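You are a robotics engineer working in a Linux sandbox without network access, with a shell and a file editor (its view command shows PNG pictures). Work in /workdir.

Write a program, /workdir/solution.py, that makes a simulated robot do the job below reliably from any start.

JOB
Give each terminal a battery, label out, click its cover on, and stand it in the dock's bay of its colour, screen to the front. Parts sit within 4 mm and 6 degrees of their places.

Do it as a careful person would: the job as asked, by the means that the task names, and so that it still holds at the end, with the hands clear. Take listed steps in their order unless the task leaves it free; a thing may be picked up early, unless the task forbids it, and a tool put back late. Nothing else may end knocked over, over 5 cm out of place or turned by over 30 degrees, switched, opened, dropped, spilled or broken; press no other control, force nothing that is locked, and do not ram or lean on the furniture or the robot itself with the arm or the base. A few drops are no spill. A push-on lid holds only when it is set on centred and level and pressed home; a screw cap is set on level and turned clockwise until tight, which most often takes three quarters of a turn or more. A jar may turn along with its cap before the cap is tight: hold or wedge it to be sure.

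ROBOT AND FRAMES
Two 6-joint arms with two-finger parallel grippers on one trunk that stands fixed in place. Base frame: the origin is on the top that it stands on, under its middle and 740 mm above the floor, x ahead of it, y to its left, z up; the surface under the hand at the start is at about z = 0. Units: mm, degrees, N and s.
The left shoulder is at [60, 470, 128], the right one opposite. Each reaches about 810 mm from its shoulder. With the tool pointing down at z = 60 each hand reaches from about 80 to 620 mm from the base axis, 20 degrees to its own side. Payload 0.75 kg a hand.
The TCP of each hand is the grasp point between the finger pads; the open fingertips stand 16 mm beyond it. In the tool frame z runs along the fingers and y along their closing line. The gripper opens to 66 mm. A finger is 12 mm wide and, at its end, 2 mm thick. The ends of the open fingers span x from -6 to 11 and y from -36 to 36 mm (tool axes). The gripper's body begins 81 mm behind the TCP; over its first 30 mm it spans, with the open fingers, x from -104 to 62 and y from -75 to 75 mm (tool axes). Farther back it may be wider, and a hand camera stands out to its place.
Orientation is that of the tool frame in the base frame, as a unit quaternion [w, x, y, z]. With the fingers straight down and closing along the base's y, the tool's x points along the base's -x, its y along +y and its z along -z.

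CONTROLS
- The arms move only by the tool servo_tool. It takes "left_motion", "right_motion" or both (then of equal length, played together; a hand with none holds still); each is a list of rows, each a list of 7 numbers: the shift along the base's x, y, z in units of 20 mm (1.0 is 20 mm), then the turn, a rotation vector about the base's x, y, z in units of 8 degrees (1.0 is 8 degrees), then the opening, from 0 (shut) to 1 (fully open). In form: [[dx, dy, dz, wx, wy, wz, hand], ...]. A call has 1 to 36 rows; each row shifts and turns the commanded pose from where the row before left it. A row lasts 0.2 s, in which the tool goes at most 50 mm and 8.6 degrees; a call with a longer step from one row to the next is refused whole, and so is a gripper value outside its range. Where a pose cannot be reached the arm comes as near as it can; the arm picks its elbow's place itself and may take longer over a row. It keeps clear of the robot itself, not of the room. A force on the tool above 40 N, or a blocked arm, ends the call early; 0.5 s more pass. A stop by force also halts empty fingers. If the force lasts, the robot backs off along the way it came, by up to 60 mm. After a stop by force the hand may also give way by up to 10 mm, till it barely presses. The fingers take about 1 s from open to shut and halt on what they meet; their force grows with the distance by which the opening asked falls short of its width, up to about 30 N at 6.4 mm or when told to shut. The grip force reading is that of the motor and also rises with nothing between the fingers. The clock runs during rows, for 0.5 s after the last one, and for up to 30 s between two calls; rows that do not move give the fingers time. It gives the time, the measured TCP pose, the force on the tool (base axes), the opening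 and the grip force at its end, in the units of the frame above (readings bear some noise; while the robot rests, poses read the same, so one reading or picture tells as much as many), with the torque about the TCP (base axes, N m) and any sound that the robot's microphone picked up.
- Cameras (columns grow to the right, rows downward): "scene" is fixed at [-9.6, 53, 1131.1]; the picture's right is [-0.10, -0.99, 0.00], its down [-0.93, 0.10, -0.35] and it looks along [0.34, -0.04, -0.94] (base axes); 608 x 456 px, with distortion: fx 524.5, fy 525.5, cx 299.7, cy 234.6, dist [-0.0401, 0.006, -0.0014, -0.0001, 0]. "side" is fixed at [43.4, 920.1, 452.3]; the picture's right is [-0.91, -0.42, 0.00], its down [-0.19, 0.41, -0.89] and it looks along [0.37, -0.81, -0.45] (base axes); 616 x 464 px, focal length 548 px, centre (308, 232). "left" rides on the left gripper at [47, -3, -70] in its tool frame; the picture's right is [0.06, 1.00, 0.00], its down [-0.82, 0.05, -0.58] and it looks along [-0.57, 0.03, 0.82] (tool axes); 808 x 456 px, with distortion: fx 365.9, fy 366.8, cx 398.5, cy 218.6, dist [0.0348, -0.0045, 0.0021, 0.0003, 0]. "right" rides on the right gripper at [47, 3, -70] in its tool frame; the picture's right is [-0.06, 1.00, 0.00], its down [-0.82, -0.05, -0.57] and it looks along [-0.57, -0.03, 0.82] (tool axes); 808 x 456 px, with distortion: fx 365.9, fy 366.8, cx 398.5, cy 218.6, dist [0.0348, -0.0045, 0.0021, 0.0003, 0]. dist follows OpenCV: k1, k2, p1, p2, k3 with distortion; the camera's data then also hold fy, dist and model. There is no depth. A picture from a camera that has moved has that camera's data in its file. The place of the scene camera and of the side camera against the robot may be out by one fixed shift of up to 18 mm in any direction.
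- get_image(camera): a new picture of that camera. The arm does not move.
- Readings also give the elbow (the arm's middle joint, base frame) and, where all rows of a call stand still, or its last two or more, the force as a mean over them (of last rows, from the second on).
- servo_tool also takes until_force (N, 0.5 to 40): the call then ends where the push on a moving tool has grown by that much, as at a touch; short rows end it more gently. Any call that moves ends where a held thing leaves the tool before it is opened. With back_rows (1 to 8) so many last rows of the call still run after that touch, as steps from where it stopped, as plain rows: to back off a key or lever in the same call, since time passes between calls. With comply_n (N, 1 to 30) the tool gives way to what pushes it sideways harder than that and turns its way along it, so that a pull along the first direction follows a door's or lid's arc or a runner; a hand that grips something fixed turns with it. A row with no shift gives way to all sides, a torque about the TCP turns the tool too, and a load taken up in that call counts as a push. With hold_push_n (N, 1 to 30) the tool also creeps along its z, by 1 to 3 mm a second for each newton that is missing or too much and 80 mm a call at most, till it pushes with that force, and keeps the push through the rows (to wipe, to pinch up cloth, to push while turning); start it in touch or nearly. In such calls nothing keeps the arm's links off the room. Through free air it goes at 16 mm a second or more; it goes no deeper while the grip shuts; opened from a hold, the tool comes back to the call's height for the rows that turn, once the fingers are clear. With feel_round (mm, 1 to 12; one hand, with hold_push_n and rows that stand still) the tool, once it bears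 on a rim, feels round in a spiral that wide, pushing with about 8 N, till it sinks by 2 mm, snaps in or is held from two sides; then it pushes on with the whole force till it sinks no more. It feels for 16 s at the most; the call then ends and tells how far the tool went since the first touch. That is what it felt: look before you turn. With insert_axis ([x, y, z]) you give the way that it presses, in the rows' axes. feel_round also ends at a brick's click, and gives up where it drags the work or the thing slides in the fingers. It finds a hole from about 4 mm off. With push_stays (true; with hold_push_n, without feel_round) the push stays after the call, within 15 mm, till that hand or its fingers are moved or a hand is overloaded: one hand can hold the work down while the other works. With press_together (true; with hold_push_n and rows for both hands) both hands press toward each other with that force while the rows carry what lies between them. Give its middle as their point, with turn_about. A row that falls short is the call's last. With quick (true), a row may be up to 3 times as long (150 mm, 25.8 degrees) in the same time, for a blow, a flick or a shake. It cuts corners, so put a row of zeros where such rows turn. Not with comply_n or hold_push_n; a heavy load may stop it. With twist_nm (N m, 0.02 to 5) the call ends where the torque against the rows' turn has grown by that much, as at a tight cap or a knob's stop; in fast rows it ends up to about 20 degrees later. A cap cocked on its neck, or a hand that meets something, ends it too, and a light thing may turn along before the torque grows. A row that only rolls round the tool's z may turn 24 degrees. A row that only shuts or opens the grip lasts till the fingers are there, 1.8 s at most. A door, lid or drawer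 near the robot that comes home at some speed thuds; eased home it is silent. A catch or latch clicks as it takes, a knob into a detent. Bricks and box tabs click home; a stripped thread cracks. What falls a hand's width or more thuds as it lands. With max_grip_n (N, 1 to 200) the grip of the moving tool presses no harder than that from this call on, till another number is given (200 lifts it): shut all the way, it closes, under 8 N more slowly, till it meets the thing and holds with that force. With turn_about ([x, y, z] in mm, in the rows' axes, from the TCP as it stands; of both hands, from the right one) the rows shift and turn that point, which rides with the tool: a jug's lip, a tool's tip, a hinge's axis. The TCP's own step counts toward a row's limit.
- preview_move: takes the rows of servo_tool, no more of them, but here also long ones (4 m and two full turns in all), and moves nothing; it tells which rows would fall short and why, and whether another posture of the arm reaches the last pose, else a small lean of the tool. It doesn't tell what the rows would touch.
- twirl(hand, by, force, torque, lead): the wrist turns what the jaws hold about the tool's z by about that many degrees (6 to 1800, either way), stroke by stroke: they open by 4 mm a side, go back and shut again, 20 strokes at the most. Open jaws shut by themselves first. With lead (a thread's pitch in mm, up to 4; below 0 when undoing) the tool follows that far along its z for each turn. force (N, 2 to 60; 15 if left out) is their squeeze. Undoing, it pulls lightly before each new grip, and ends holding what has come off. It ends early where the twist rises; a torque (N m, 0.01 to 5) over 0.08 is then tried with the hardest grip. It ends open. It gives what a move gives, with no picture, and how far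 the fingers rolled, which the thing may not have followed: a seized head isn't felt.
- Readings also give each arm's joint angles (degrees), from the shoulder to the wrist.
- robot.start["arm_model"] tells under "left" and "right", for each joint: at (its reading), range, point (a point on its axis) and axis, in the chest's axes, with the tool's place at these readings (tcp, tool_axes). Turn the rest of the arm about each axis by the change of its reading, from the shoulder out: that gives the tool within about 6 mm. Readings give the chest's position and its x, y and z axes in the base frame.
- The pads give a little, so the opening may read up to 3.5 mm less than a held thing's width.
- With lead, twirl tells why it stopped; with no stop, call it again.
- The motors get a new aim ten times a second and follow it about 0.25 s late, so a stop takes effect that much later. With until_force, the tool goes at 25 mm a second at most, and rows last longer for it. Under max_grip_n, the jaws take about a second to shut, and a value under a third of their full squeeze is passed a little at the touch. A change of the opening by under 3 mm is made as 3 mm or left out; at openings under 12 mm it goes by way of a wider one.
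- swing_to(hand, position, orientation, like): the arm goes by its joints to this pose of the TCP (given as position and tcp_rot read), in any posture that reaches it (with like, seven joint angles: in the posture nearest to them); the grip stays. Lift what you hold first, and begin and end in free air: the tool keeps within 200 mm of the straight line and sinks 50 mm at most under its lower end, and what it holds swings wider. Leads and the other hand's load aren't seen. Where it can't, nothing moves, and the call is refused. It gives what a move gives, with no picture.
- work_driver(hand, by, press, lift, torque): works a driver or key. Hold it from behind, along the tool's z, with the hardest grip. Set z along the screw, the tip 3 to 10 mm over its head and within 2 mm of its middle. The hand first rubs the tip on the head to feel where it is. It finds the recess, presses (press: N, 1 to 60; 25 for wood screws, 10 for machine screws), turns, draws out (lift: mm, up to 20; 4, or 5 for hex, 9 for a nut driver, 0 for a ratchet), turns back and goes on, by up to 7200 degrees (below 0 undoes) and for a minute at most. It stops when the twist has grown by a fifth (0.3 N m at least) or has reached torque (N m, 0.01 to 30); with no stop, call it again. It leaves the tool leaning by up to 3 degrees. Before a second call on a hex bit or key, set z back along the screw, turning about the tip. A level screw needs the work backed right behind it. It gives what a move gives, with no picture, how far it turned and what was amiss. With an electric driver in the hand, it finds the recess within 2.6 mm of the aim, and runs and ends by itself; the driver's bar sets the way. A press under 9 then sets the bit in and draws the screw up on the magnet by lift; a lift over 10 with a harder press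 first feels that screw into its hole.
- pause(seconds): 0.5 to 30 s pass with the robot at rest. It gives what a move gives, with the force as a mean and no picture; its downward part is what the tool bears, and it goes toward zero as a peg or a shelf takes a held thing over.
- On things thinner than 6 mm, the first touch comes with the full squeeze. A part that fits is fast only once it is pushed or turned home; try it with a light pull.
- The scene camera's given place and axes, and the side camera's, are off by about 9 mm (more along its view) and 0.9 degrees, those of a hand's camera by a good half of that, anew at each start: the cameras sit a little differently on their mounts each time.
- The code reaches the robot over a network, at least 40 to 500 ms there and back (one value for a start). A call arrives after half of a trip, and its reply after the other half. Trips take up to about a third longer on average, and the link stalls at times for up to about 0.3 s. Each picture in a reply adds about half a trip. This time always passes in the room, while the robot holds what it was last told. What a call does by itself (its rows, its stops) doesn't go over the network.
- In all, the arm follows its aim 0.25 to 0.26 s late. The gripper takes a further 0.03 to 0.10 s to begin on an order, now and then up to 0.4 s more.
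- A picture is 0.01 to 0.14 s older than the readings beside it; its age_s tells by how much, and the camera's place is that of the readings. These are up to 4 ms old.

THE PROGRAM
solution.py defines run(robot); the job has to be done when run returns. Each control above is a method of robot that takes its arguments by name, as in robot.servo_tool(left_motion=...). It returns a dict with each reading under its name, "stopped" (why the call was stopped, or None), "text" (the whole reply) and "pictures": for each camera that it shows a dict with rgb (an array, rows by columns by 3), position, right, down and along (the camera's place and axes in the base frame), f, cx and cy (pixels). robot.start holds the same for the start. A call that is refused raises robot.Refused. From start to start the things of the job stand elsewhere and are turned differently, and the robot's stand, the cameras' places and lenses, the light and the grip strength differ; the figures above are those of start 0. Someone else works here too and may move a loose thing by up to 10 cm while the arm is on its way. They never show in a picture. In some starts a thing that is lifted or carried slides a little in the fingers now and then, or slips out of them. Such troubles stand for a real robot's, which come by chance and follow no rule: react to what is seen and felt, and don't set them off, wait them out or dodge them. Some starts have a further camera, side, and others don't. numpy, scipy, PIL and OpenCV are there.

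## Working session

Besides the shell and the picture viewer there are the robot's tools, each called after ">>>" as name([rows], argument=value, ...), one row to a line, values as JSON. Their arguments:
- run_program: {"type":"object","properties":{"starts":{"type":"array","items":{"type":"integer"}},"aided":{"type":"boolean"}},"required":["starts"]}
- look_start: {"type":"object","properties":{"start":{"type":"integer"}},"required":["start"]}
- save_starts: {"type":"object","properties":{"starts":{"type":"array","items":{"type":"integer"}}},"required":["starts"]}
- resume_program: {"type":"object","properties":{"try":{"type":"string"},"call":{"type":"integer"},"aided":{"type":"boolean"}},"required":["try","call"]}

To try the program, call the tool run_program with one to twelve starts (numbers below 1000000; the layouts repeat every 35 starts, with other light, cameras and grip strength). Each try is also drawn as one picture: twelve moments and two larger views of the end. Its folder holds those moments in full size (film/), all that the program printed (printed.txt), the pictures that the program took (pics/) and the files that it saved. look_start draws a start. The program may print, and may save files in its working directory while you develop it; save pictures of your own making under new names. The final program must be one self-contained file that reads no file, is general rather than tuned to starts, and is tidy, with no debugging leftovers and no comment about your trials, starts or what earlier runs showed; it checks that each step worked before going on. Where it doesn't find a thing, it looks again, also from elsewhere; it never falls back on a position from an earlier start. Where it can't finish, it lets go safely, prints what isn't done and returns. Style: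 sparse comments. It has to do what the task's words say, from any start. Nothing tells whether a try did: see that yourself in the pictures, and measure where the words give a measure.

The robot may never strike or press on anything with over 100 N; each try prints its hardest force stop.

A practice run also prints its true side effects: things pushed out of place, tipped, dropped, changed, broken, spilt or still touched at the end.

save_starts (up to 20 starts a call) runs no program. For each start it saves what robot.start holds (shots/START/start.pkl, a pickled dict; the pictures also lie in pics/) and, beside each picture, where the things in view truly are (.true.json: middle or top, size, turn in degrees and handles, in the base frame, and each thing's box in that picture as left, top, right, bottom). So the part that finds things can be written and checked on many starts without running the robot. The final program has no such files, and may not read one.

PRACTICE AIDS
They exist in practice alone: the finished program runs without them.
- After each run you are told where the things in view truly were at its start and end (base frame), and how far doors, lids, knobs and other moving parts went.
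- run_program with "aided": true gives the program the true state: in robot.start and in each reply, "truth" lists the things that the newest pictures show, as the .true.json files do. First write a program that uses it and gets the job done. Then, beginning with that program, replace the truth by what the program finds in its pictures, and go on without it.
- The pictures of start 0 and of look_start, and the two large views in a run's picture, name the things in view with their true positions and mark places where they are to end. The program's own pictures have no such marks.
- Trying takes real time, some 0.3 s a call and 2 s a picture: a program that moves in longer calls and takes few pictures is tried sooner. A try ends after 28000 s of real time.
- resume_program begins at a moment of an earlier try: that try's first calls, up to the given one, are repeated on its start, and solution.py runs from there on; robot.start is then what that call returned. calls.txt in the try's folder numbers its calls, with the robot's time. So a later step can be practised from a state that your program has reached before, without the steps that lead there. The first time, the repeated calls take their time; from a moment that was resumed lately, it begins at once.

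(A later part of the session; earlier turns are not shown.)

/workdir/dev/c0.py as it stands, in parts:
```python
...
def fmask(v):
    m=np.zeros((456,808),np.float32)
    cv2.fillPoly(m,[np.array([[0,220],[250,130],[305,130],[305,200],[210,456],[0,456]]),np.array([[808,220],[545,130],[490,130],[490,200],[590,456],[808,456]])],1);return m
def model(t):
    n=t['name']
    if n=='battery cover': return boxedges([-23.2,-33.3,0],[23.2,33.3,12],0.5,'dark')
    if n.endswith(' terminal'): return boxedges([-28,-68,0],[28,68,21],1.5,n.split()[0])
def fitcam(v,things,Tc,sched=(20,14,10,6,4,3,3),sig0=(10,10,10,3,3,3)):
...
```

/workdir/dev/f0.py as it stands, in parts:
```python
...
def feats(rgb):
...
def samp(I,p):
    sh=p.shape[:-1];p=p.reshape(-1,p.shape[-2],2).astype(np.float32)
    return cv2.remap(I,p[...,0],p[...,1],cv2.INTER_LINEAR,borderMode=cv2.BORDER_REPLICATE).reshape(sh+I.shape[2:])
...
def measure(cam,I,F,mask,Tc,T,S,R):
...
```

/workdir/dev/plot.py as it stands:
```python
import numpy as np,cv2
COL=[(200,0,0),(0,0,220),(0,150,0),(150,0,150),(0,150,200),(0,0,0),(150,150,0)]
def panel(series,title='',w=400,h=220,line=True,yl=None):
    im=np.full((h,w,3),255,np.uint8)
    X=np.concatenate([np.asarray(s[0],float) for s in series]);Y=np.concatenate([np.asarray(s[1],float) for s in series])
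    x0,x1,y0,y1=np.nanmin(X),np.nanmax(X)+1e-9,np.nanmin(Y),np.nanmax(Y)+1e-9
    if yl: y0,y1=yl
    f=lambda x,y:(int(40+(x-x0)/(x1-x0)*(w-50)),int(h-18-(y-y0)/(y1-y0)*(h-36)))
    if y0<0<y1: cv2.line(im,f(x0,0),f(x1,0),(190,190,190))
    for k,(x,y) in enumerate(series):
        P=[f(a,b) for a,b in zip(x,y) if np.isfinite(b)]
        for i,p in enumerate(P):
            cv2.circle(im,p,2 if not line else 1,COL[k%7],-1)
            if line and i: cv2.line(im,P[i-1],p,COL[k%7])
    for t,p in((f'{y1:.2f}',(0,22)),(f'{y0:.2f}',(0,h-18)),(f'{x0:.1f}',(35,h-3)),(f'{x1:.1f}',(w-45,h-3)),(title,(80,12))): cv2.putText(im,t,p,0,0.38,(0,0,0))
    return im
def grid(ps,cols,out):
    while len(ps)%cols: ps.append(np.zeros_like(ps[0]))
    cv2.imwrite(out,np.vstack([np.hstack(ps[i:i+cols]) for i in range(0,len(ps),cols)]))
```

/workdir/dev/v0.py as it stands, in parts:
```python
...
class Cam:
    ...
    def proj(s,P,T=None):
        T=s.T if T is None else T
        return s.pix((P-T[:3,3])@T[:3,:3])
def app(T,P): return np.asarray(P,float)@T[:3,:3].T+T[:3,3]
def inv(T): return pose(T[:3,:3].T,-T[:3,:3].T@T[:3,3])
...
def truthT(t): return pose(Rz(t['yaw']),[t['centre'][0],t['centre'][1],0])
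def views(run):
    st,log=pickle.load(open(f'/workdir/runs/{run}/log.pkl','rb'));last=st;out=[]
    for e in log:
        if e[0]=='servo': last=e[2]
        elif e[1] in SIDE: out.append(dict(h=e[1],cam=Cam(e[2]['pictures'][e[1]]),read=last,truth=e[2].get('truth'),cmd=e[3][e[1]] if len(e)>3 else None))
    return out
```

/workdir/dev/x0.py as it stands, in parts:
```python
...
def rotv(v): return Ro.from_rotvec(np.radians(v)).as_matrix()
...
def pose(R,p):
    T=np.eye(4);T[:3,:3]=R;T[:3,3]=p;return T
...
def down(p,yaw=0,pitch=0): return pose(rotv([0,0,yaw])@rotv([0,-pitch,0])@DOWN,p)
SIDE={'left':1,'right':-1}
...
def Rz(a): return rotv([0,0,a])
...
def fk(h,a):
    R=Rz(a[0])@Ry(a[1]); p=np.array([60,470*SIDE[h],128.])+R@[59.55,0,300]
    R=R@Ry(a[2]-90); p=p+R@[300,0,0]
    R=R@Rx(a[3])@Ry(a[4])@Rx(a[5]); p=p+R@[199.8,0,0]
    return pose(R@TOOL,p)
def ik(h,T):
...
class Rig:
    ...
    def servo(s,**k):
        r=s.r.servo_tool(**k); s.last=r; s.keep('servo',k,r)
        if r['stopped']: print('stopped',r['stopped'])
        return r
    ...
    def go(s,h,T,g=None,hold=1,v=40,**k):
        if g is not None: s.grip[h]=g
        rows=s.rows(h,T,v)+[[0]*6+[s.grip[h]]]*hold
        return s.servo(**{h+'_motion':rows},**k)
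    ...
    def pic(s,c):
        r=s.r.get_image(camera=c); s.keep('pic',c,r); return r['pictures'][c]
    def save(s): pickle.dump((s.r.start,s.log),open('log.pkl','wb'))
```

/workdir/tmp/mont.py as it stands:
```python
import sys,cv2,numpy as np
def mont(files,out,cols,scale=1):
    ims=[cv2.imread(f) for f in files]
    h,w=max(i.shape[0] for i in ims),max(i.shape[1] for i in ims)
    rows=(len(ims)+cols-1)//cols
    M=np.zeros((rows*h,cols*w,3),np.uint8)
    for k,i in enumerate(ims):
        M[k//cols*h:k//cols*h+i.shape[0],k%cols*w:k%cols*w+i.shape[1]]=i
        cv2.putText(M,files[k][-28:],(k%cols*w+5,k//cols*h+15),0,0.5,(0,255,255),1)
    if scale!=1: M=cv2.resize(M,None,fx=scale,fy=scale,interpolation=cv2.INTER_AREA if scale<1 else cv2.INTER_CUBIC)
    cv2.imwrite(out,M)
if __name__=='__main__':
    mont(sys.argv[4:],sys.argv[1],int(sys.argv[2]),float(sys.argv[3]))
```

```bash
cd /workdir/dev
python3 - <<'E'
from c0 import *
def rectify(v,T,x0,x1,y0,y1,z,s):
    xs,ys=np.meshgrid(np.arange(x0,x1,1/s)+.5/s,np.arange(y1,y0,-1/s)-.5/s);P=app(T,np.stack([xs,ys,xs*0+z],-1));p=v['cam'].proj(P,v['fit']['Tc'])
    ok=(samp(fmask(v),p)<.01)&(p[...,0]>0)&(p[...,1]>0)&(p[...,0]<807)&(p[...,1]<455)
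    return samp(feats(v['cam'].rgb)[0],p),ok.mean()
def ruler(im,x0,x1,y0,y1,s,st=5):
    im=np.clip(im,0,255).astype(np.uint8)[:,:,::-1].copy()
    for x in range(-300,301,st):
        u=int((x-x0)*s);cv2.line(im,(u,0),(u,8),(255,0,255))
        if x%(2*st)==0: cv2.putText(im,str(x),(u-6,18),0,.3,(255,0,255))
        u=int((y1-x)*s);cv2.line(im,(0,u),(8,u),(255,0,255))
        if x%(2*st)==0: cv2.putText(im,str(x),(9,u+3),0,.3,(255,0,255))
    return im
V=[v for r in(0,1,7) for v in pickle.load(open(f'/workdir/tmp/007_start{r}bb.pkl','rb')) if v['fit'] and len(v['fit']['r'])>90]
out=[]
for name,bx,z,s in(('pack',(-24,24,-34,34),18,8),('terminal',(-34,34,-74,74),21,4)):
    c=[]
    for v in V:
        for t in v['truth'][:12]:
            if t['name'].endswith(name):
                T=truthT(t);d=v['fit']['Tc'][:3,3]-T[:3,3];im,ok=rectify(v,T,*bx,z,s)
                if ok==1 and np.linalg.norm(d)<400: c.append((np.linalg.norm(d)/(d[2]/np.linalg.norm(d))**(1 if name=='pack' else 6),im,np.round(app(inv(T),v['fit']['Tc'][:3,3]))))
    c.sort(key=lambda a:a[0]);print([a[2] for a in c[:4]])
    out.append(np.hstack([ruler(a[1]*1.2,*bx,s) for a in c[:4]]))
w=max(o.shape[1] for o in out);cv2.imwrite('/workdir/tmp/m0.png',np.vstack([np.pad(o,((0,0),(0,w-o.shape[1]),(0,0))) for o in out]))
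E
```

```text
[array([  6., -43., 210.]), array([ 54., -24., 204.]), array([-66., -86., 211.]), array([ -65., -106.,  207.])]
[array([ 58.,  59., 262.]), array([  2.,  92., 251.]), array([ 46.,  82., 238.]), array([ 14., 115., 280.])]
```

View /workdir/tmp/m0.png

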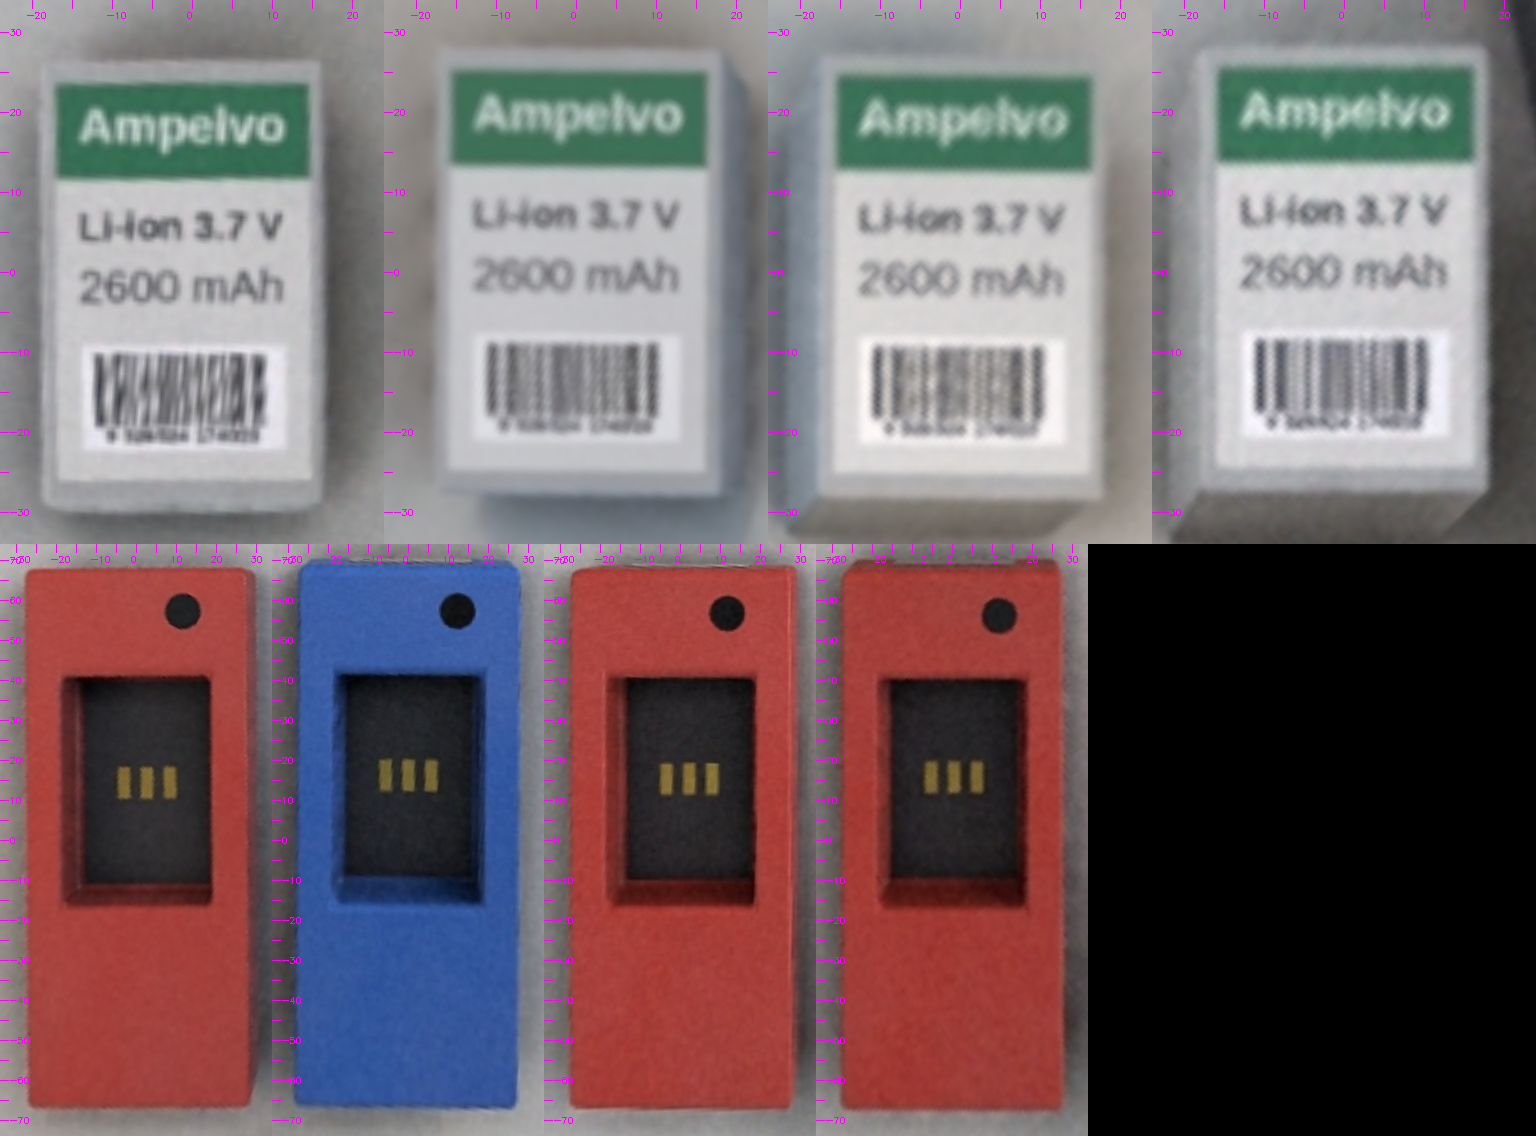

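```bash
cd /workdir/dev; cat > r0.py <<'E'
from c0 import *
def rectify(v,T,x0,x1,y0,y1,z,s):
    xs,ys=np.meshgrid(np.arange(x0,x1,1/s)+.5/s,np.arange(y1,y0,-1/s)-.5/s);P=app(T,np.stack([xs,ys,xs*0+z],-1));p=v['cam'].proj(P,v['fit']['Tc'])
    ok=(samp(fmask(v),p)<.01)&(p[...,0]>0)&(p[...,1]>0)&(p[...,0]<807)&(p[...,1]<455)
    return samp(feats(v['cam'].rgb)[0],p),ok
def ruler(im,x0,x1,y0,y1,s,st=5):
    im=np.clip(im,0,255).astype(np.uint8)[:,:,::-1].copy()
    for x in range(-700,701,st):
        u=int((x-x0)*s);cv2.line(im,(u,0),(u,8),(255,0,255))
        if x%(2*st)==0: cv2.putText(im,str(x),(u-6,18),0,.3,(255,0,255))
        u=int((y1-x)*s);cv2.line(im,(0,u),(8,u),(255,0,255))
        if x%(2*st)==0: cv2.putText(im,str(x),(9,u+3),0,.3,(255,0,255))
    return im
E
python3 - <<'E'
from r0 import *
V=[v for r in(1,) for v in pickle.load(open(f'/workdir/tmp/007_start{r}bb.pkl','rb')) if v['fit']]
T=pose(Rz(-90),[0,0,0]);bx=(-200,220,430,560);c=[]
for i,v in enumerate(V):
    v['fit']['Tc']=v['pred']
    im,ok=rectify(v,T,*bx,25,2);d=v['pred'][:3,3]
    c.append((-ok.mean()/np.linalg.norm(d-[490,0,25])**1,i,im,d))
c.sort(key=lambda a:a[0]);print([(a[1],a[3]) for a in c[:8]])
grid([ruler(255*(a[2]/200)**.6,*bx,2,10) for a in c[:8]],2,'/workdir/tmp/m0.png')
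E
```

```text
[(47, array([363.3, -19. , 251.2])), (31, array([396.1, -81.2, 233.4])), (2, array([226.2, 179.1, 175. ])), (42, array([ 263.7, -242.3,  188.4])), (24, array([310.2, 457.6, 159.9])), (19, array([242.9, 359.8, 237.3])), (25, array([281. , 416.1, 161.2])), (5, array([326.2, 460.4, 177.9]))]
```

View /workdir/tmp/m0.png

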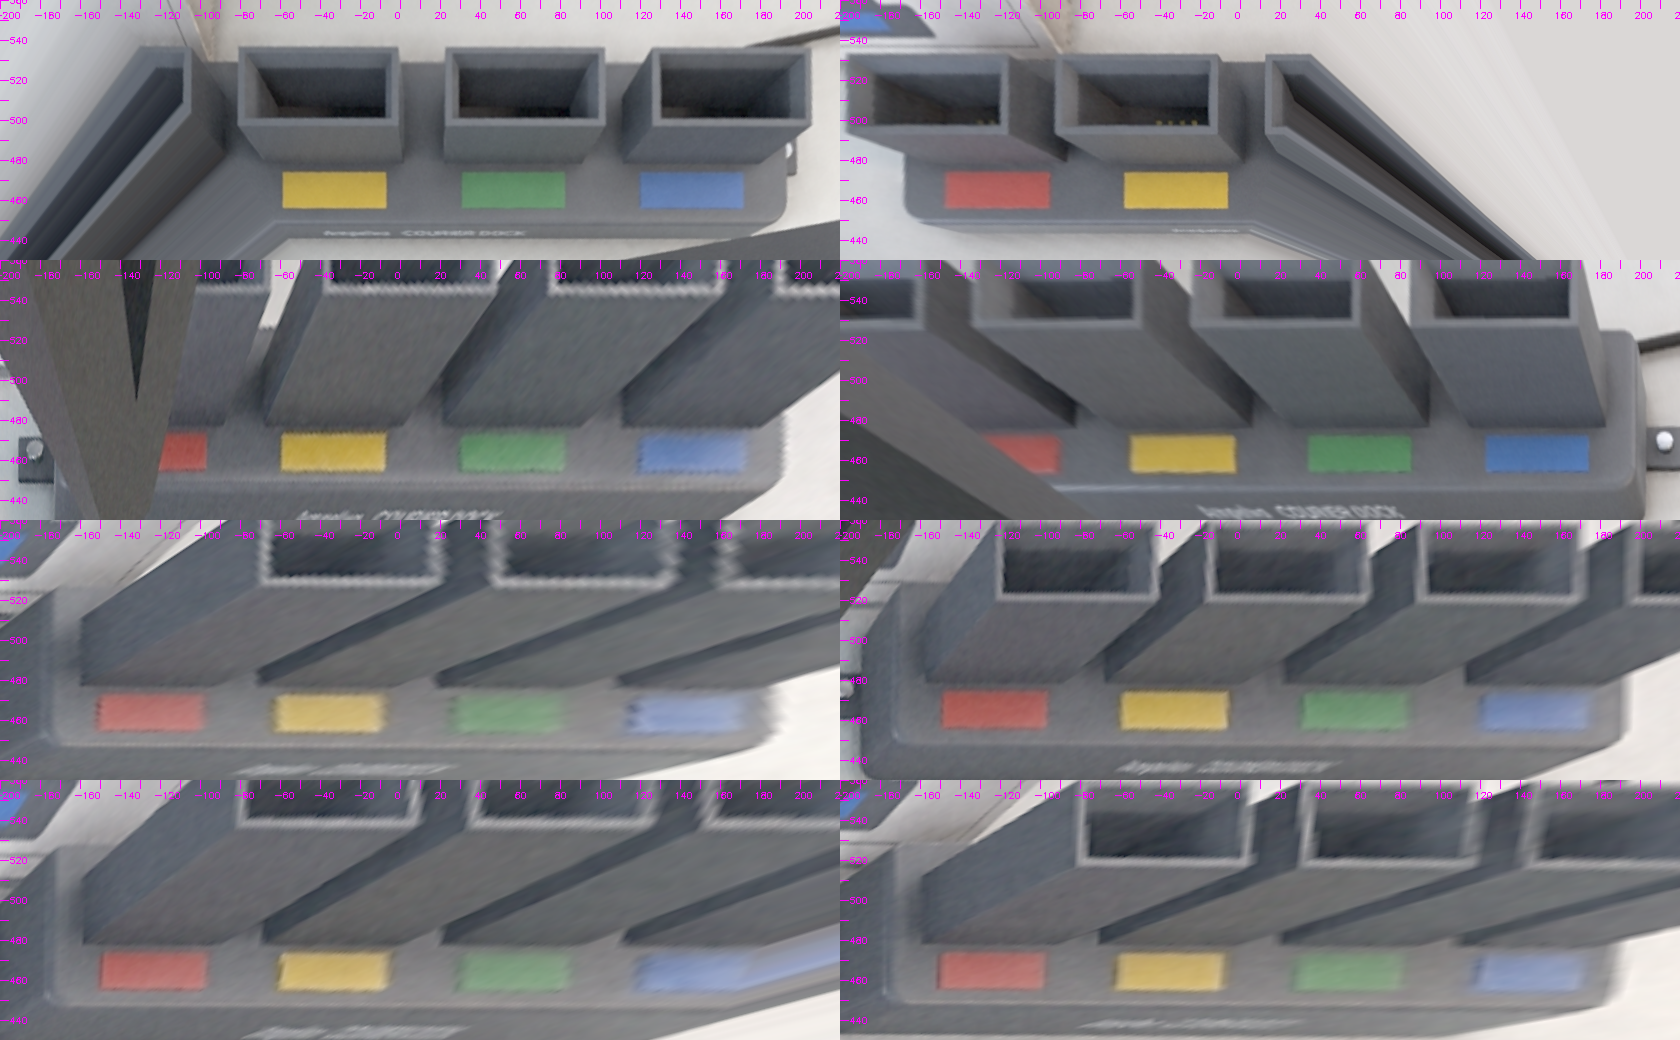

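```bash
cd /workdir; cat dev/x0.py > solution.py; cat >> dev/x1.py <<'E'
OFF={'left':np.array([-1.31,-1.15,2.7,2.39,-3.1,1.86]),'right':np.array([0.04,0.42,0.3,0.22,-0.6,0.55])}
class R2(Rig):
    def true(s,h): return fk(h,ik(h,s.T(h))+OFF[h])
    def jgo(s,h,T,fix=1):
        a0=ik(h,s.cmd[h]);a1=ik(h,T)-OFF[h];n=int(np.abs(a1-a0).max()/5)+2
        rows=[]
        for k in range(1,n+1): rows+=s.rows(h,fk(h,a0+(a1-a0)*k/n))
        rows+=[[0]*6+[s.grip[h]]]*2
        for i in range(0,len(rows),36): s.servo(**{h+'_motion':rows[i:i+36]})
        for k in range(fix): s.fix(h,T)
    def fix(s,h,T):
        e=ik(h,T)-ik(h,s.true(h)); s.go(h,fk(h,ik(h,s.cmd[h])+e))
    def line(s,h,T,fix=1,v=20,**k):
        r=s.go(h,fk(h,ik(h,T)-OFF[h]),v=v,**k)
        for k in range(fix): s.fix(h,T)
        return r
    def jaw(s,h,o,**k):
        s.grip[h]=o; r=s.servo(**{h+'_motion':[[0]*6+[o]]*3},**k); return r[h+'_finger_gap'],r[h+'_grip_force']
E
cat dev/x1.py >> solution.py; cat >> solution.py <<'E'
def run(robot):
    g=R2(robot)
    g.jgo('left',down([250,400,250],0),0)
    g.jgo('right',down([420,-420,110],-50,-25),0)
    for o in (1,.8,.6,.4,.2,0):
        print(g.jaw('right',o)); g.pic('right')
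    g.jaw('right',1)
    for T in (down([400,-150,170],20,-10),down([440,-130,140],0,-15),down([450,-135,110],0,-10),down([430,-150,100],0,10),down([450,-180,130],70,0),down([450,-200,110],90,20)):
        if ik('right',T) is None: print('no'); continue
        g.jgo('right',T,0); g.pic('right')
    c=[351,-292];y=-122+90
    g.jgo('right',down(c+[80],y));g.pic('right')
    g.line('right',down(c+[19],y),2);g.pic('right')
    print(g.jaw('right',0));g.pic('right')
    g.line('right',down(c+[120],y),0);g.pic('right')
    g.jgo('right',pose(Rz(90)@down([0,0,0],0,80)[:3,:3],[280,-40,200]),0);g.pic('right')
    g.jgo('left',pose(Rz(-90)@down([0,0,0],0,50)[:3,:3],[280,40,225]),0);g.pic('left')
    g.jgo('left',pose(Rz(-70)@down([0,0,0],0,45)[:3,:3],[270,30,235]),0);g.pic('left')
    g.save()
E
```

```text
(no output)
```

>>> run_program(starts=[1], aided=true)

```text
start 1: the program ran to its end; ended at 78 s after 45 calls; force stops 0; side effects: terminal cover is still touched; picture: runs/008_start1/film.png
truly, at the start (base frame, mm): red terminal middle [338.0, 243.0, 11.0], turned 93.0 degrees; battery pack middle [356.0, 86.0, 9.0], turned 83.0 degrees; yellow terminal middle [349.0, 487.0, 11.0], turned -79.0 degrees; battery pack middle [247.0, -460.0, 9.0], turned -42.0 degrees; green terminal middle [238.0, 51.0, 11.0], turned 90.0 degrees; battery pack middle [230.0, -363.0, 9.0], turned 78.0 degrees; blue terminal middle [369.0, 333.0, 11.0], turned 86.0 degrees; battery pack middle [124.0, -106.0, 9.0], turned 80.0 degrees; battery cover middle [334.0, -74.0, 6.0], turned 180.0 degrees; battery cover middle [321.0, -162.0, 6.0], turned -116.0 degrees; battery cover middle [351.0, -292.0, 6.0], turned -122.0 degrees; battery cover middle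 [497.0, -478.0, 6.0], turned 31.0 degrees; terminal leaflet middle [639.0, 316.0, 133.0], turned -90.0 degrees
truly, at the end (base frame, mm): red terminal middle [338.0, 243.0, 11.0], turned 93.0 degrees; battery pack middle [356.0, 86.0, 9.0], turned 83.0 degrees; yellow terminal middle [349.0, 487.0, 11.0], turned -79.0 degrees; battery pack middle [247.0, -460.0, 9.0], turned -42.0 degrees; green terminal middle [238.0, 51.0, 11.0], turned 90.0 degrees; battery pack middle [230.0, -363.0, 9.0], turned 78.0 degrees; blue terminal middle [369.0, 333.0, 11.0], turned 86.0 degrees; battery pack middle [124.0, -106.0, 9.0], turned 80.0 degrees; battery cover middle [334.0, -74.0, 6.0], turned 180.0 degrees; battery cover middle [321.0, -162.0, 6.0], turned -116.0 degrees; battery cover middle [280.0, -27.0, 202.0], turned 0.0 degrees; battery cover middle [497.0, -478.0, 6.0], turned 31.0 degrees
(66.0, 0.0)
(53.0, 0.1)
(40.1, 0.1)
(25.9, 0.0)
(13.0, 0.0)
(0.0, 22.0)
(45.1, 27.9)
```

```bash
cd /workdir; P=runs/008_start1/pics; F=($(ls $P/*.png | grep -v 000_)); echo ${#F[@]}; python3 tmp/mont.py tmp/m0.png 3 0.75 ${F[0]} ${F[3]} ${F[5]} ${F[@]:6:6} ${F[@]: -7:1} ${F[@]: -5:2} ${F[@]: -3}
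```

```text
19
```

View /workdir/tmp/m0.png

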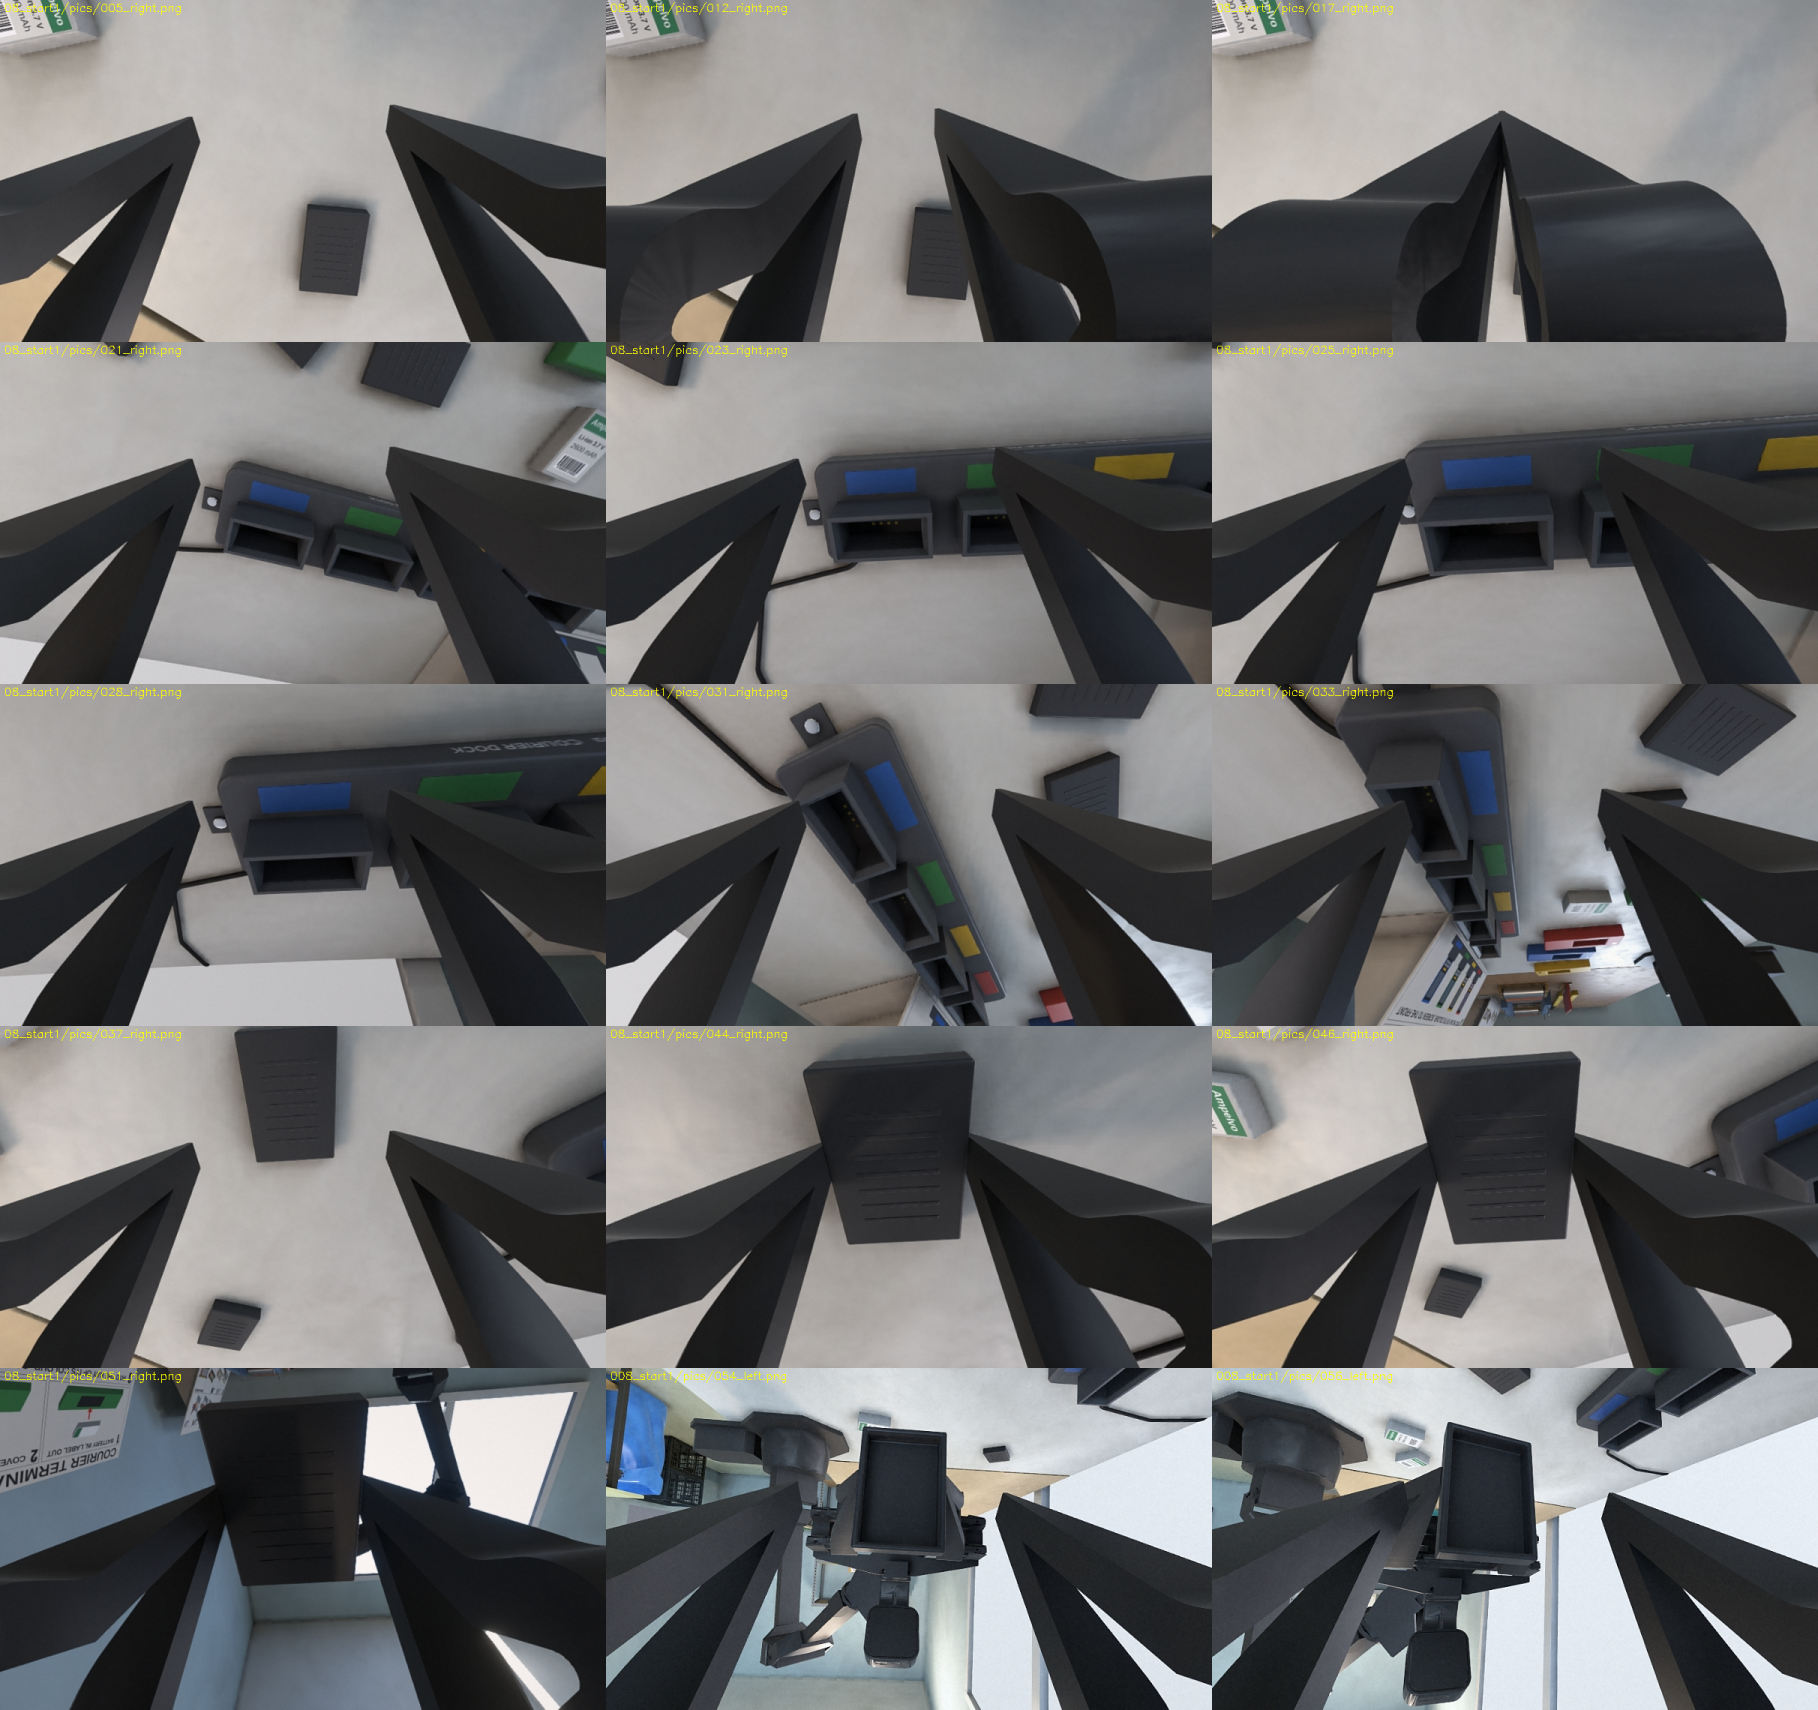

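```bash
cd /workdir/dev; python3 - <<'E'
from r0 import *
V=views('008_start1')
def crop(v,x0,y0,w,h,s,gam=.6):
    im=v['cam'].rgb[y0:y0+h,x0:x0+w,::-1];im=(255*(im/200.)**gam).clip(0,255).astype(np.uint8);im=cv2.resize(im,None,fx=s,fy=s,interpolation=cv2.INTER_CUBIC)
    for x in range((x0//20+1)*20,x0+w,20): cv2.putText(im,str(x),(int((x-x0+.5)*s)-8,18),0,.3,(255,0,255));cv2.line(im,(int((x-x0+.5)*s),0),(int((x-x0+.5)*s),8),(255,0,255))
    for y in range((y0//20+1)*20,y0+h,20): cv2.putText(im,str(y),(9,int((y-y0+.5)*s)+3),0,.3,(255,0,255));cv2.line(im,(0,int((y-y0+.5)*s)),(8,int((y-y0+.5)*s)),(255,0,255))
    return im
grid([crop(V[0],200,130,100,80,5),crop(V[0],490,130,100,80,5),crop(V[5],335,130,100,80,5)],3,'/workdir/tmp/a.png')
grid([crop(V[8],250,150,250,170,3),crop(V[10],220,60,250,170,3),crop(V[9],270,130,250,170,3),crop(V[11],130,50,250,170,3)],2,'/workdir/tmp/b.png')
cv2.imwrite('/workdir/tmp/m0.png',np.vstack([cv2.imread('/workdir/tmp/a.png'),cv2.imread('/workdir/tmp/b.png')]))
print([v['read']['right_finger_gap'] for v in V[:6]])
E
```

```text
[66.0, 53.0, 40.1, 25.9, 13.0, 0.0]
```

View /workdir/tmp/m0.png

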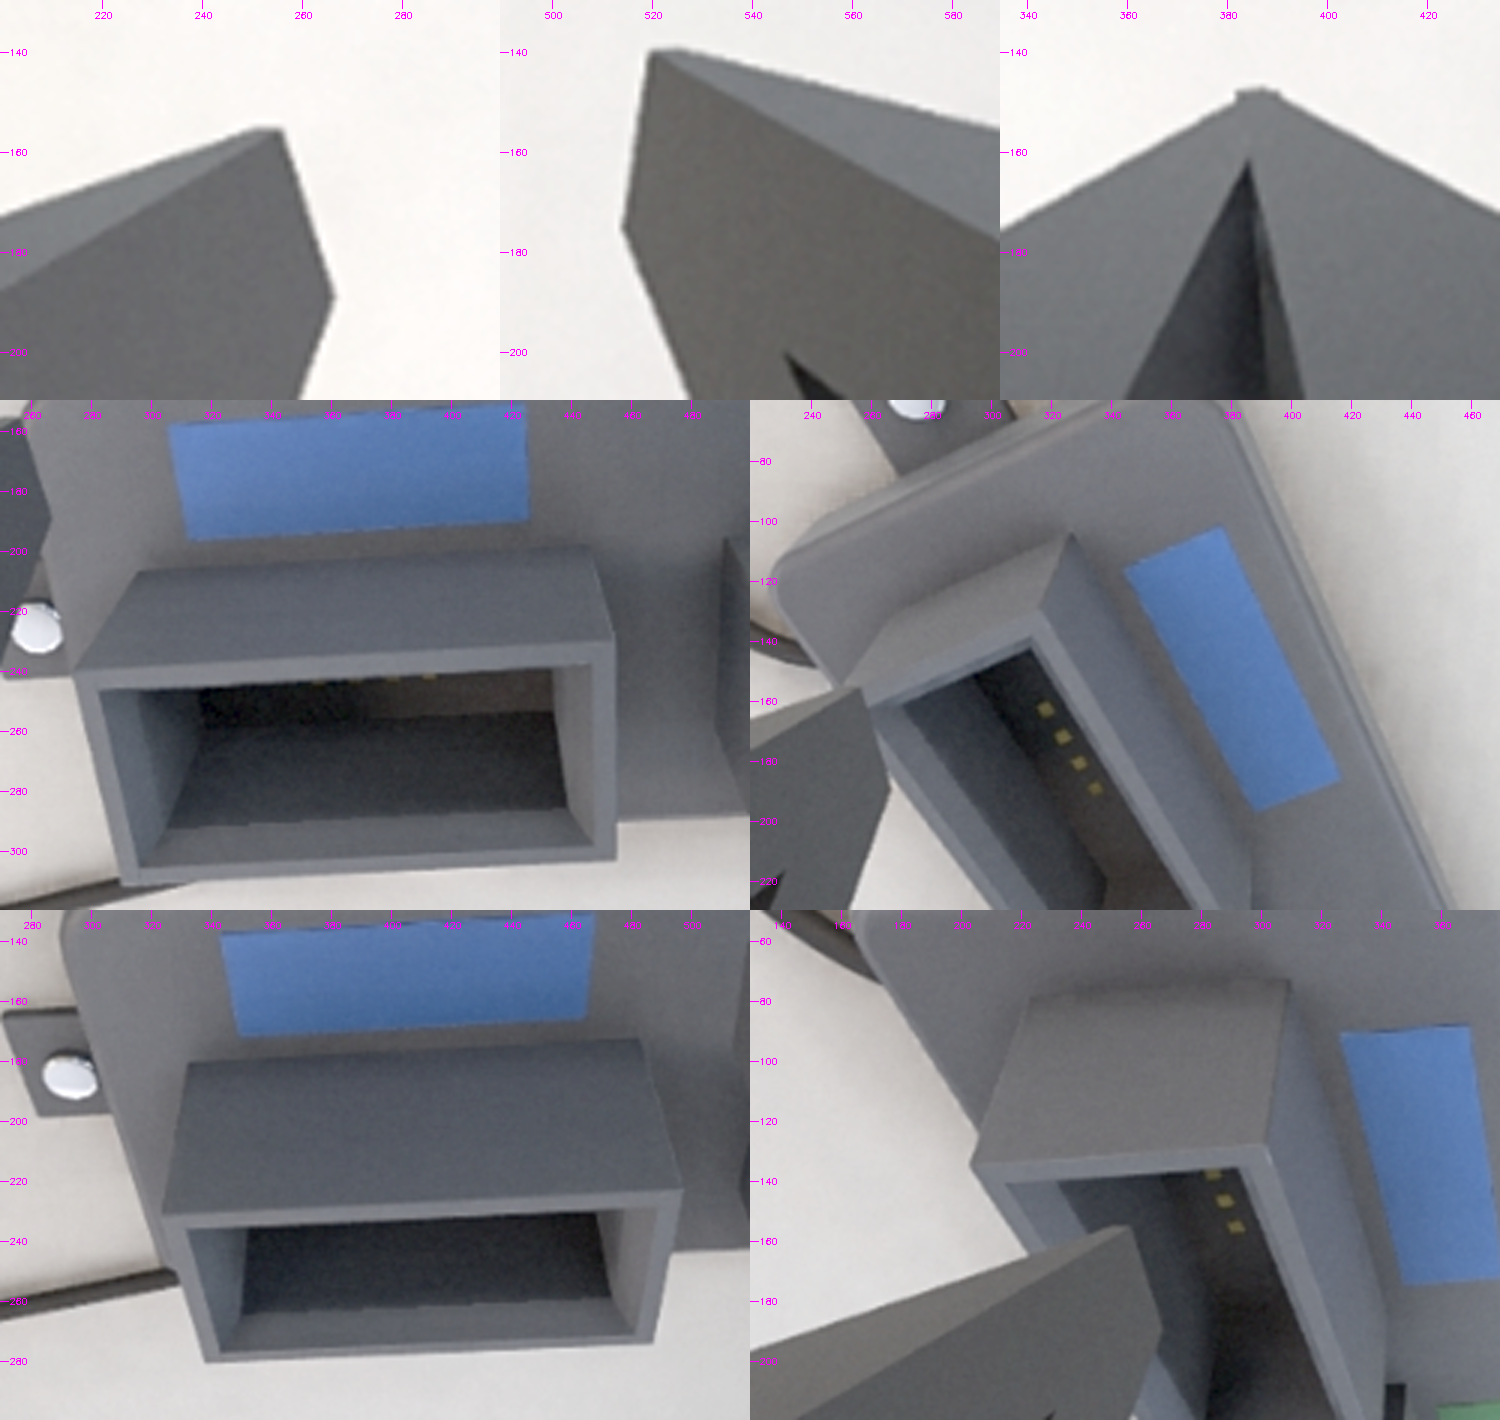

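```bash
cd /workdir/dev; python3 - <<'E'
from ba0 import *
from x0 import *
exec(open('x1.py').read())
V=views('008_start1')
MT={h:pose(Ro.from_euler('ZYX',[90-3.45*SIDE[h],0,-35.11],degrees=True).as_matrix(),[47.2,-2.9*SIDE[h],-69.5]) for h in SIDE}
O={8:((250,150),(0,400),{'pf-':(170,424),'pb-':(188,540),'pb+':(528,519),'sf-':(137,572),'sf+':(590,545),'of-':(74,670),'of+':(613,640),'ob-':(123,885),'ob+':(616,860),'if-':(98,690),'if+':(591,663),'ib-':(139,867),'ib+':(597,845),'cb-':(167,828),'cb+':(567,807),'fb-':(199,728),'fb+':(553,711)}),
10:((220,60),(750,400),{'pf-':(1222,527),'pb-':(1124,567),'pb+':(1257,810),'pf+':(1340,777),'sf-':(1072,534),'of-':(1038,610),'ob-':(842,684),'if-':(1030,637),'fb+':(1108,878),'cb-':(902,705)}),
9:((270,130),(0,910),{'pf-':(220,936),'pb-':(239,1037),'pb+':(586,1018),'sf-':(188,1063),'sf+':(640,1039),'of-':(163,1215),'of+':(682,1189),'ob-':(206,1362),'ob+':(653,1343),'if-':(187,1230),'if+':(657,1207),'ib-':(221,1351),'ib+':(636,1333),'cb-':(243,1313),'cb+':(610,1297)}),
11:((130,50),(750,910),{'pb-':(1340,1032),'pf-':(1468,1025),'pb+':(1405,1285),'sf-':(1288,979),'sb-':(1031,996),'of-':(1268,1145),'ob-':(970,1163),'if-':(1241,1166),'ib-':(1004,1182)})}
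P0=dict(pf=(456,26,26),pb=(474,26,26),sf=(478,35,26),sb=(513,35,26),of=(480,35,54),ob=(515,35,54),ib=(512,32,54),cb=(509,29,48),fb=(509,29,26));P0['if']=(483,32,54)
N=list(P0)
def res(x):
    P=dict(zip(N,x[:30].reshape(-1,3)));r=[]
    for k,(i,(c,o,pts)) in enumerate(O.items()):
        cam=V[i]['cam'];a=ik('right',cam.T@inv(MT['right']))+OFF['right']+x[31:37]+x[37+6*k:43+6*k]
        Tc=fk('right',a)@pose(rotv([-.07,-.48,0]),[-.83,3.15,-1.5])@MT['right']
        for n,u in pts.items():
            p=P[n[:2]];r+=list(cam.proj(np.array([p[0],x[30]+p[1]*(1 if n[2]=='+' else -1),p[2]]),Tc)-(np.array(c)+(np.array(u)-o)/3-.5))
    return np.r_[np.array(r)*2,x[31:37]/.2,x[37:]/.1,(P['sb'][2]-P['sf'][2])*10,(P['pf'][2]-P['sf'][2])*10,(P['pb'][2]-P['sf'][2])*10]
s=least_squares(res,np.r_[np.array([P0[n] for n in N]).ravel(),-145,np.zeros(30)])
print(np.std(s.fun),s.x[30:37])
for n,p in zip(N,s.x[:30].reshape(-1,3)): print(n,p)
E
```

```text
0.9956598373516872 [-146.51    0.04   -0.16   -0.21    0.14   -0.1    -0.04]
pf [455.71  25.76  23.54]
pb [473.45  26.06  23.51]
sf [478.29  34.7   23.5 ]
sb [511.92  35.36  23.5 ]
of [478.66  34.45  54.9 ]
ob [512.75  34.86  54.2 ]
ib [510.2   31.88  54.46]
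cb [507.35  28.43  49.61]
fb [506.46  28.88  23.74]
if [482.03  31.72  54.84]
```

```bash
cd /workdir/dev
cat > fing.py <<'E'
from r0 import *
from scipy.optimize import least_squares
np.set_printoptions(precision=2)
MT={h:pose(Ro.from_euler('ZYX',[90-3.45*SIDE[h],0,-35.11],degrees=True).as_matrix(),[47.2,-2.9*SIDE[h],-69.5]) for h in SIDE}
V=views('008_start1')[:6];cam=V[0]['cam']
Tc=pose(rotv([-.07,-.48,0]),[-.83,3.15,-1.5])@MT['right']
def tri(a,b):
    return least_squares(lambda p:np.r_[cam.proj(p*[1,-1,1],Tc)-a,cam.proj(p,Tc)-b],[0,33,16]).x
print(tri((256,155),(519.5,139.5)),tri((266,189),(514,175)),tri((250.5,155),(526,139.5)))
D=[(v['cam'],'right',v['read']['right_finger_gap'],0) for v in V[:5]]
for s in range(35):
    d=pickle.load(open(f'/workdir/shots/{s}/start.pkl','rb'))
    for h in SIDE:
        if not(s==1 and h=='right'): D.append((Cam(d['pictures'][h]),h,d[h+'_finger_gap'],len(D)-4))
def edges(m,gap):
    P1,P0,P2,P3,P4=np.r_[m[0],m[1],15],np.r_[m[2],m[3],-25],m[4:7],m[7:10],np.r_[m[10],m[11],-30]
    E=[]
    for s in(1,-1):
        f=lambda p:(p+[0,gap/2,0])*[1,s,1]
        for a,b,o in((P1,P0,[1,0,1]),(P2,P3,[0,-s,1]),(P3,P4,[-1,-s,0])): E.append((f(a),f(b),np.array(o,float)))
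    return E
m=np.array([6,2,12,14,6,0,16,-6,0,16,-22,0.]);he=np.zeros((len(D)-4,6));he[0]=[-.83,3.15,-1.5,-.07,-.48,0]
FE=[feats(d[0].rgb) for d in D]
def camT(h,e): return pose(rotv(e[3:]),e[:3])@MT[h]
def pts(m,gap):
    E=edges(m,gap);N=[14,6,14]*2
    return [np.concatenate(a) for a in zip(*[(a+(b-a)*((np.arange(n)+1)/(n+1))[:,None],np.tile((b-a)/np.linalg.norm(b-a),(n,1)),np.tile(o,(n,1))) for (a,b,o),n in zip(E,N)])]
for stage,R in enumerate((40,25,15,25,15,8,4,3,3)):
    idx=range(5) if stage<3 else range(len(D))
    n_=12+he.size;H=np.zeros((n_,n_));b=np.zeros(n_);rr=[]
    obs={}
    for i in idx:
        cam,h,gap,k=D[i];X,Dr,Mo=pts(m,gap);I,F=FE[i]
        obs[i]=measure(cam,I,F,np.zeros((456,808),np.float32),camT(h,he[k]),np.eye(4),(X,Dr,Mo,np.array(['dark']*len(X)),None),R)
    for it in range(3):
      H=np.zeros((n_,n_));b=np.zeros(n_);rr=[]
      for i in idx:
        cam,h,gap,k=D[i];q,n,sc,seen,off=obs[i];ok=(sc>.5)&seen
        f=lambda m,e:((cam.proj(pts(m,gap)[0],camT(h,e))-q)*n).sum(1)[ok]
        r=f(m,he[k]);J=np.zeros((len(r),n_))
        for j in range(12): J[:,j]=(f(m+np.eye(12)[j]*.01,he[k])-r)/.01
        for j in range(6): J[:,12+6*k+j]=(f(m,he[k]+np.eye(6)[j]*.01)-r)/.01
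        c=max(.7,R*.5*.6**it);w=1/(1+(r/c)**2)**2/c**2;H+=J.T@(J*w[:,None]);b-=J.T@(w*r);rr.append(np.median(np.abs(r)) if len(r) else 0)
      pr=np.r_[np.ones(12)/25,np.tile([1/9]*3+[1/.09]*3,len(he))]
      if stage<3: pr[12:]=1e6
      x=np.r_[m,he.ravel()];dx=np.linalg.solve(H+np.diag(pr),b-(pr*np.r_[np.zeros(12),he.ravel()] if stage>=3 else 0));m=m+dx[:12];he=he+dx[12:].reshape(-1,6)
    print(R,np.percentile(rr,[50,90,100]),m)
print(he[0],he.mean(0),he.std(0),np.percentile(np.linalg.norm(he[:,:3],axis=1),[0,25,50,75,100]))
E
python3 fing.py
```

```text
[ 3.12 37.36 25.65] [-6.61 36.37 22.99] [ 2.36 39.7  27.28]
40 [1.49 1.75 1.91] [  6.9    3.88  14.61  20.15   5.98   0.28  17.01  -3.83   1.04  16.93 -19.7    4.86]
25 [1.27 1.95 2.31] [  7.1    3.96  15.01  21.61   6.01   0.74  17.77  -3.22   0.44  16.98 -23.14   6.58]
15 [1.49 1.95 2.25] [  7.03   4.14  14.9   22.05   5.96   0.92  18.28  -3.37   0.43  16.87 -24.     7.07]
25 [ 1.28  8.27 18.02] [  8.25   3.93  16.36  20.6    7.1    0.02  17.02  -1.4   -0.28  15.4  -19.9    5.27]
15 [0.5  2.85 6.12] [  8.45   3.07  16.52  20.01   8.47  -0.05  16.43  -1.49  -0.11  16.4  -18.09   4.39]
8 [0.24 0.87 7.42] [  8.51   2.71  16.55  19.78   8.88  -0.01  16.24  -1.51  -0.06  16.25 -18.06   4.43]
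4 [0.15 0.37 1.  ] [  8.52   2.71  16.56  19.79   9.36   0.01  16.32  -1.49  -0.07  16.22 -18.14   4.48]
3 [0.13 0.29 0.6 ] [  8.48   2.73  16.56  19.67  12.14   0.04  16.25  -1.5   -0.07  16.14 -18.11   4.46]
3 [0.12 0.3  0.61] [  8.46   2.77  16.55  19.71  14.35   0.06  16.18  -1.5   -0.06  16.16 -18.07   4.45]
[-0.55  2.53  0.16 -0.09 -0.29  0.1 ] [-0.   -0.1  -0.03  0.03 -0.   -0.02] [2.94 2.13 3.8  0.23 0.19 0.22] [ 0.83  2.81  4.39  6.04 10.86]
```

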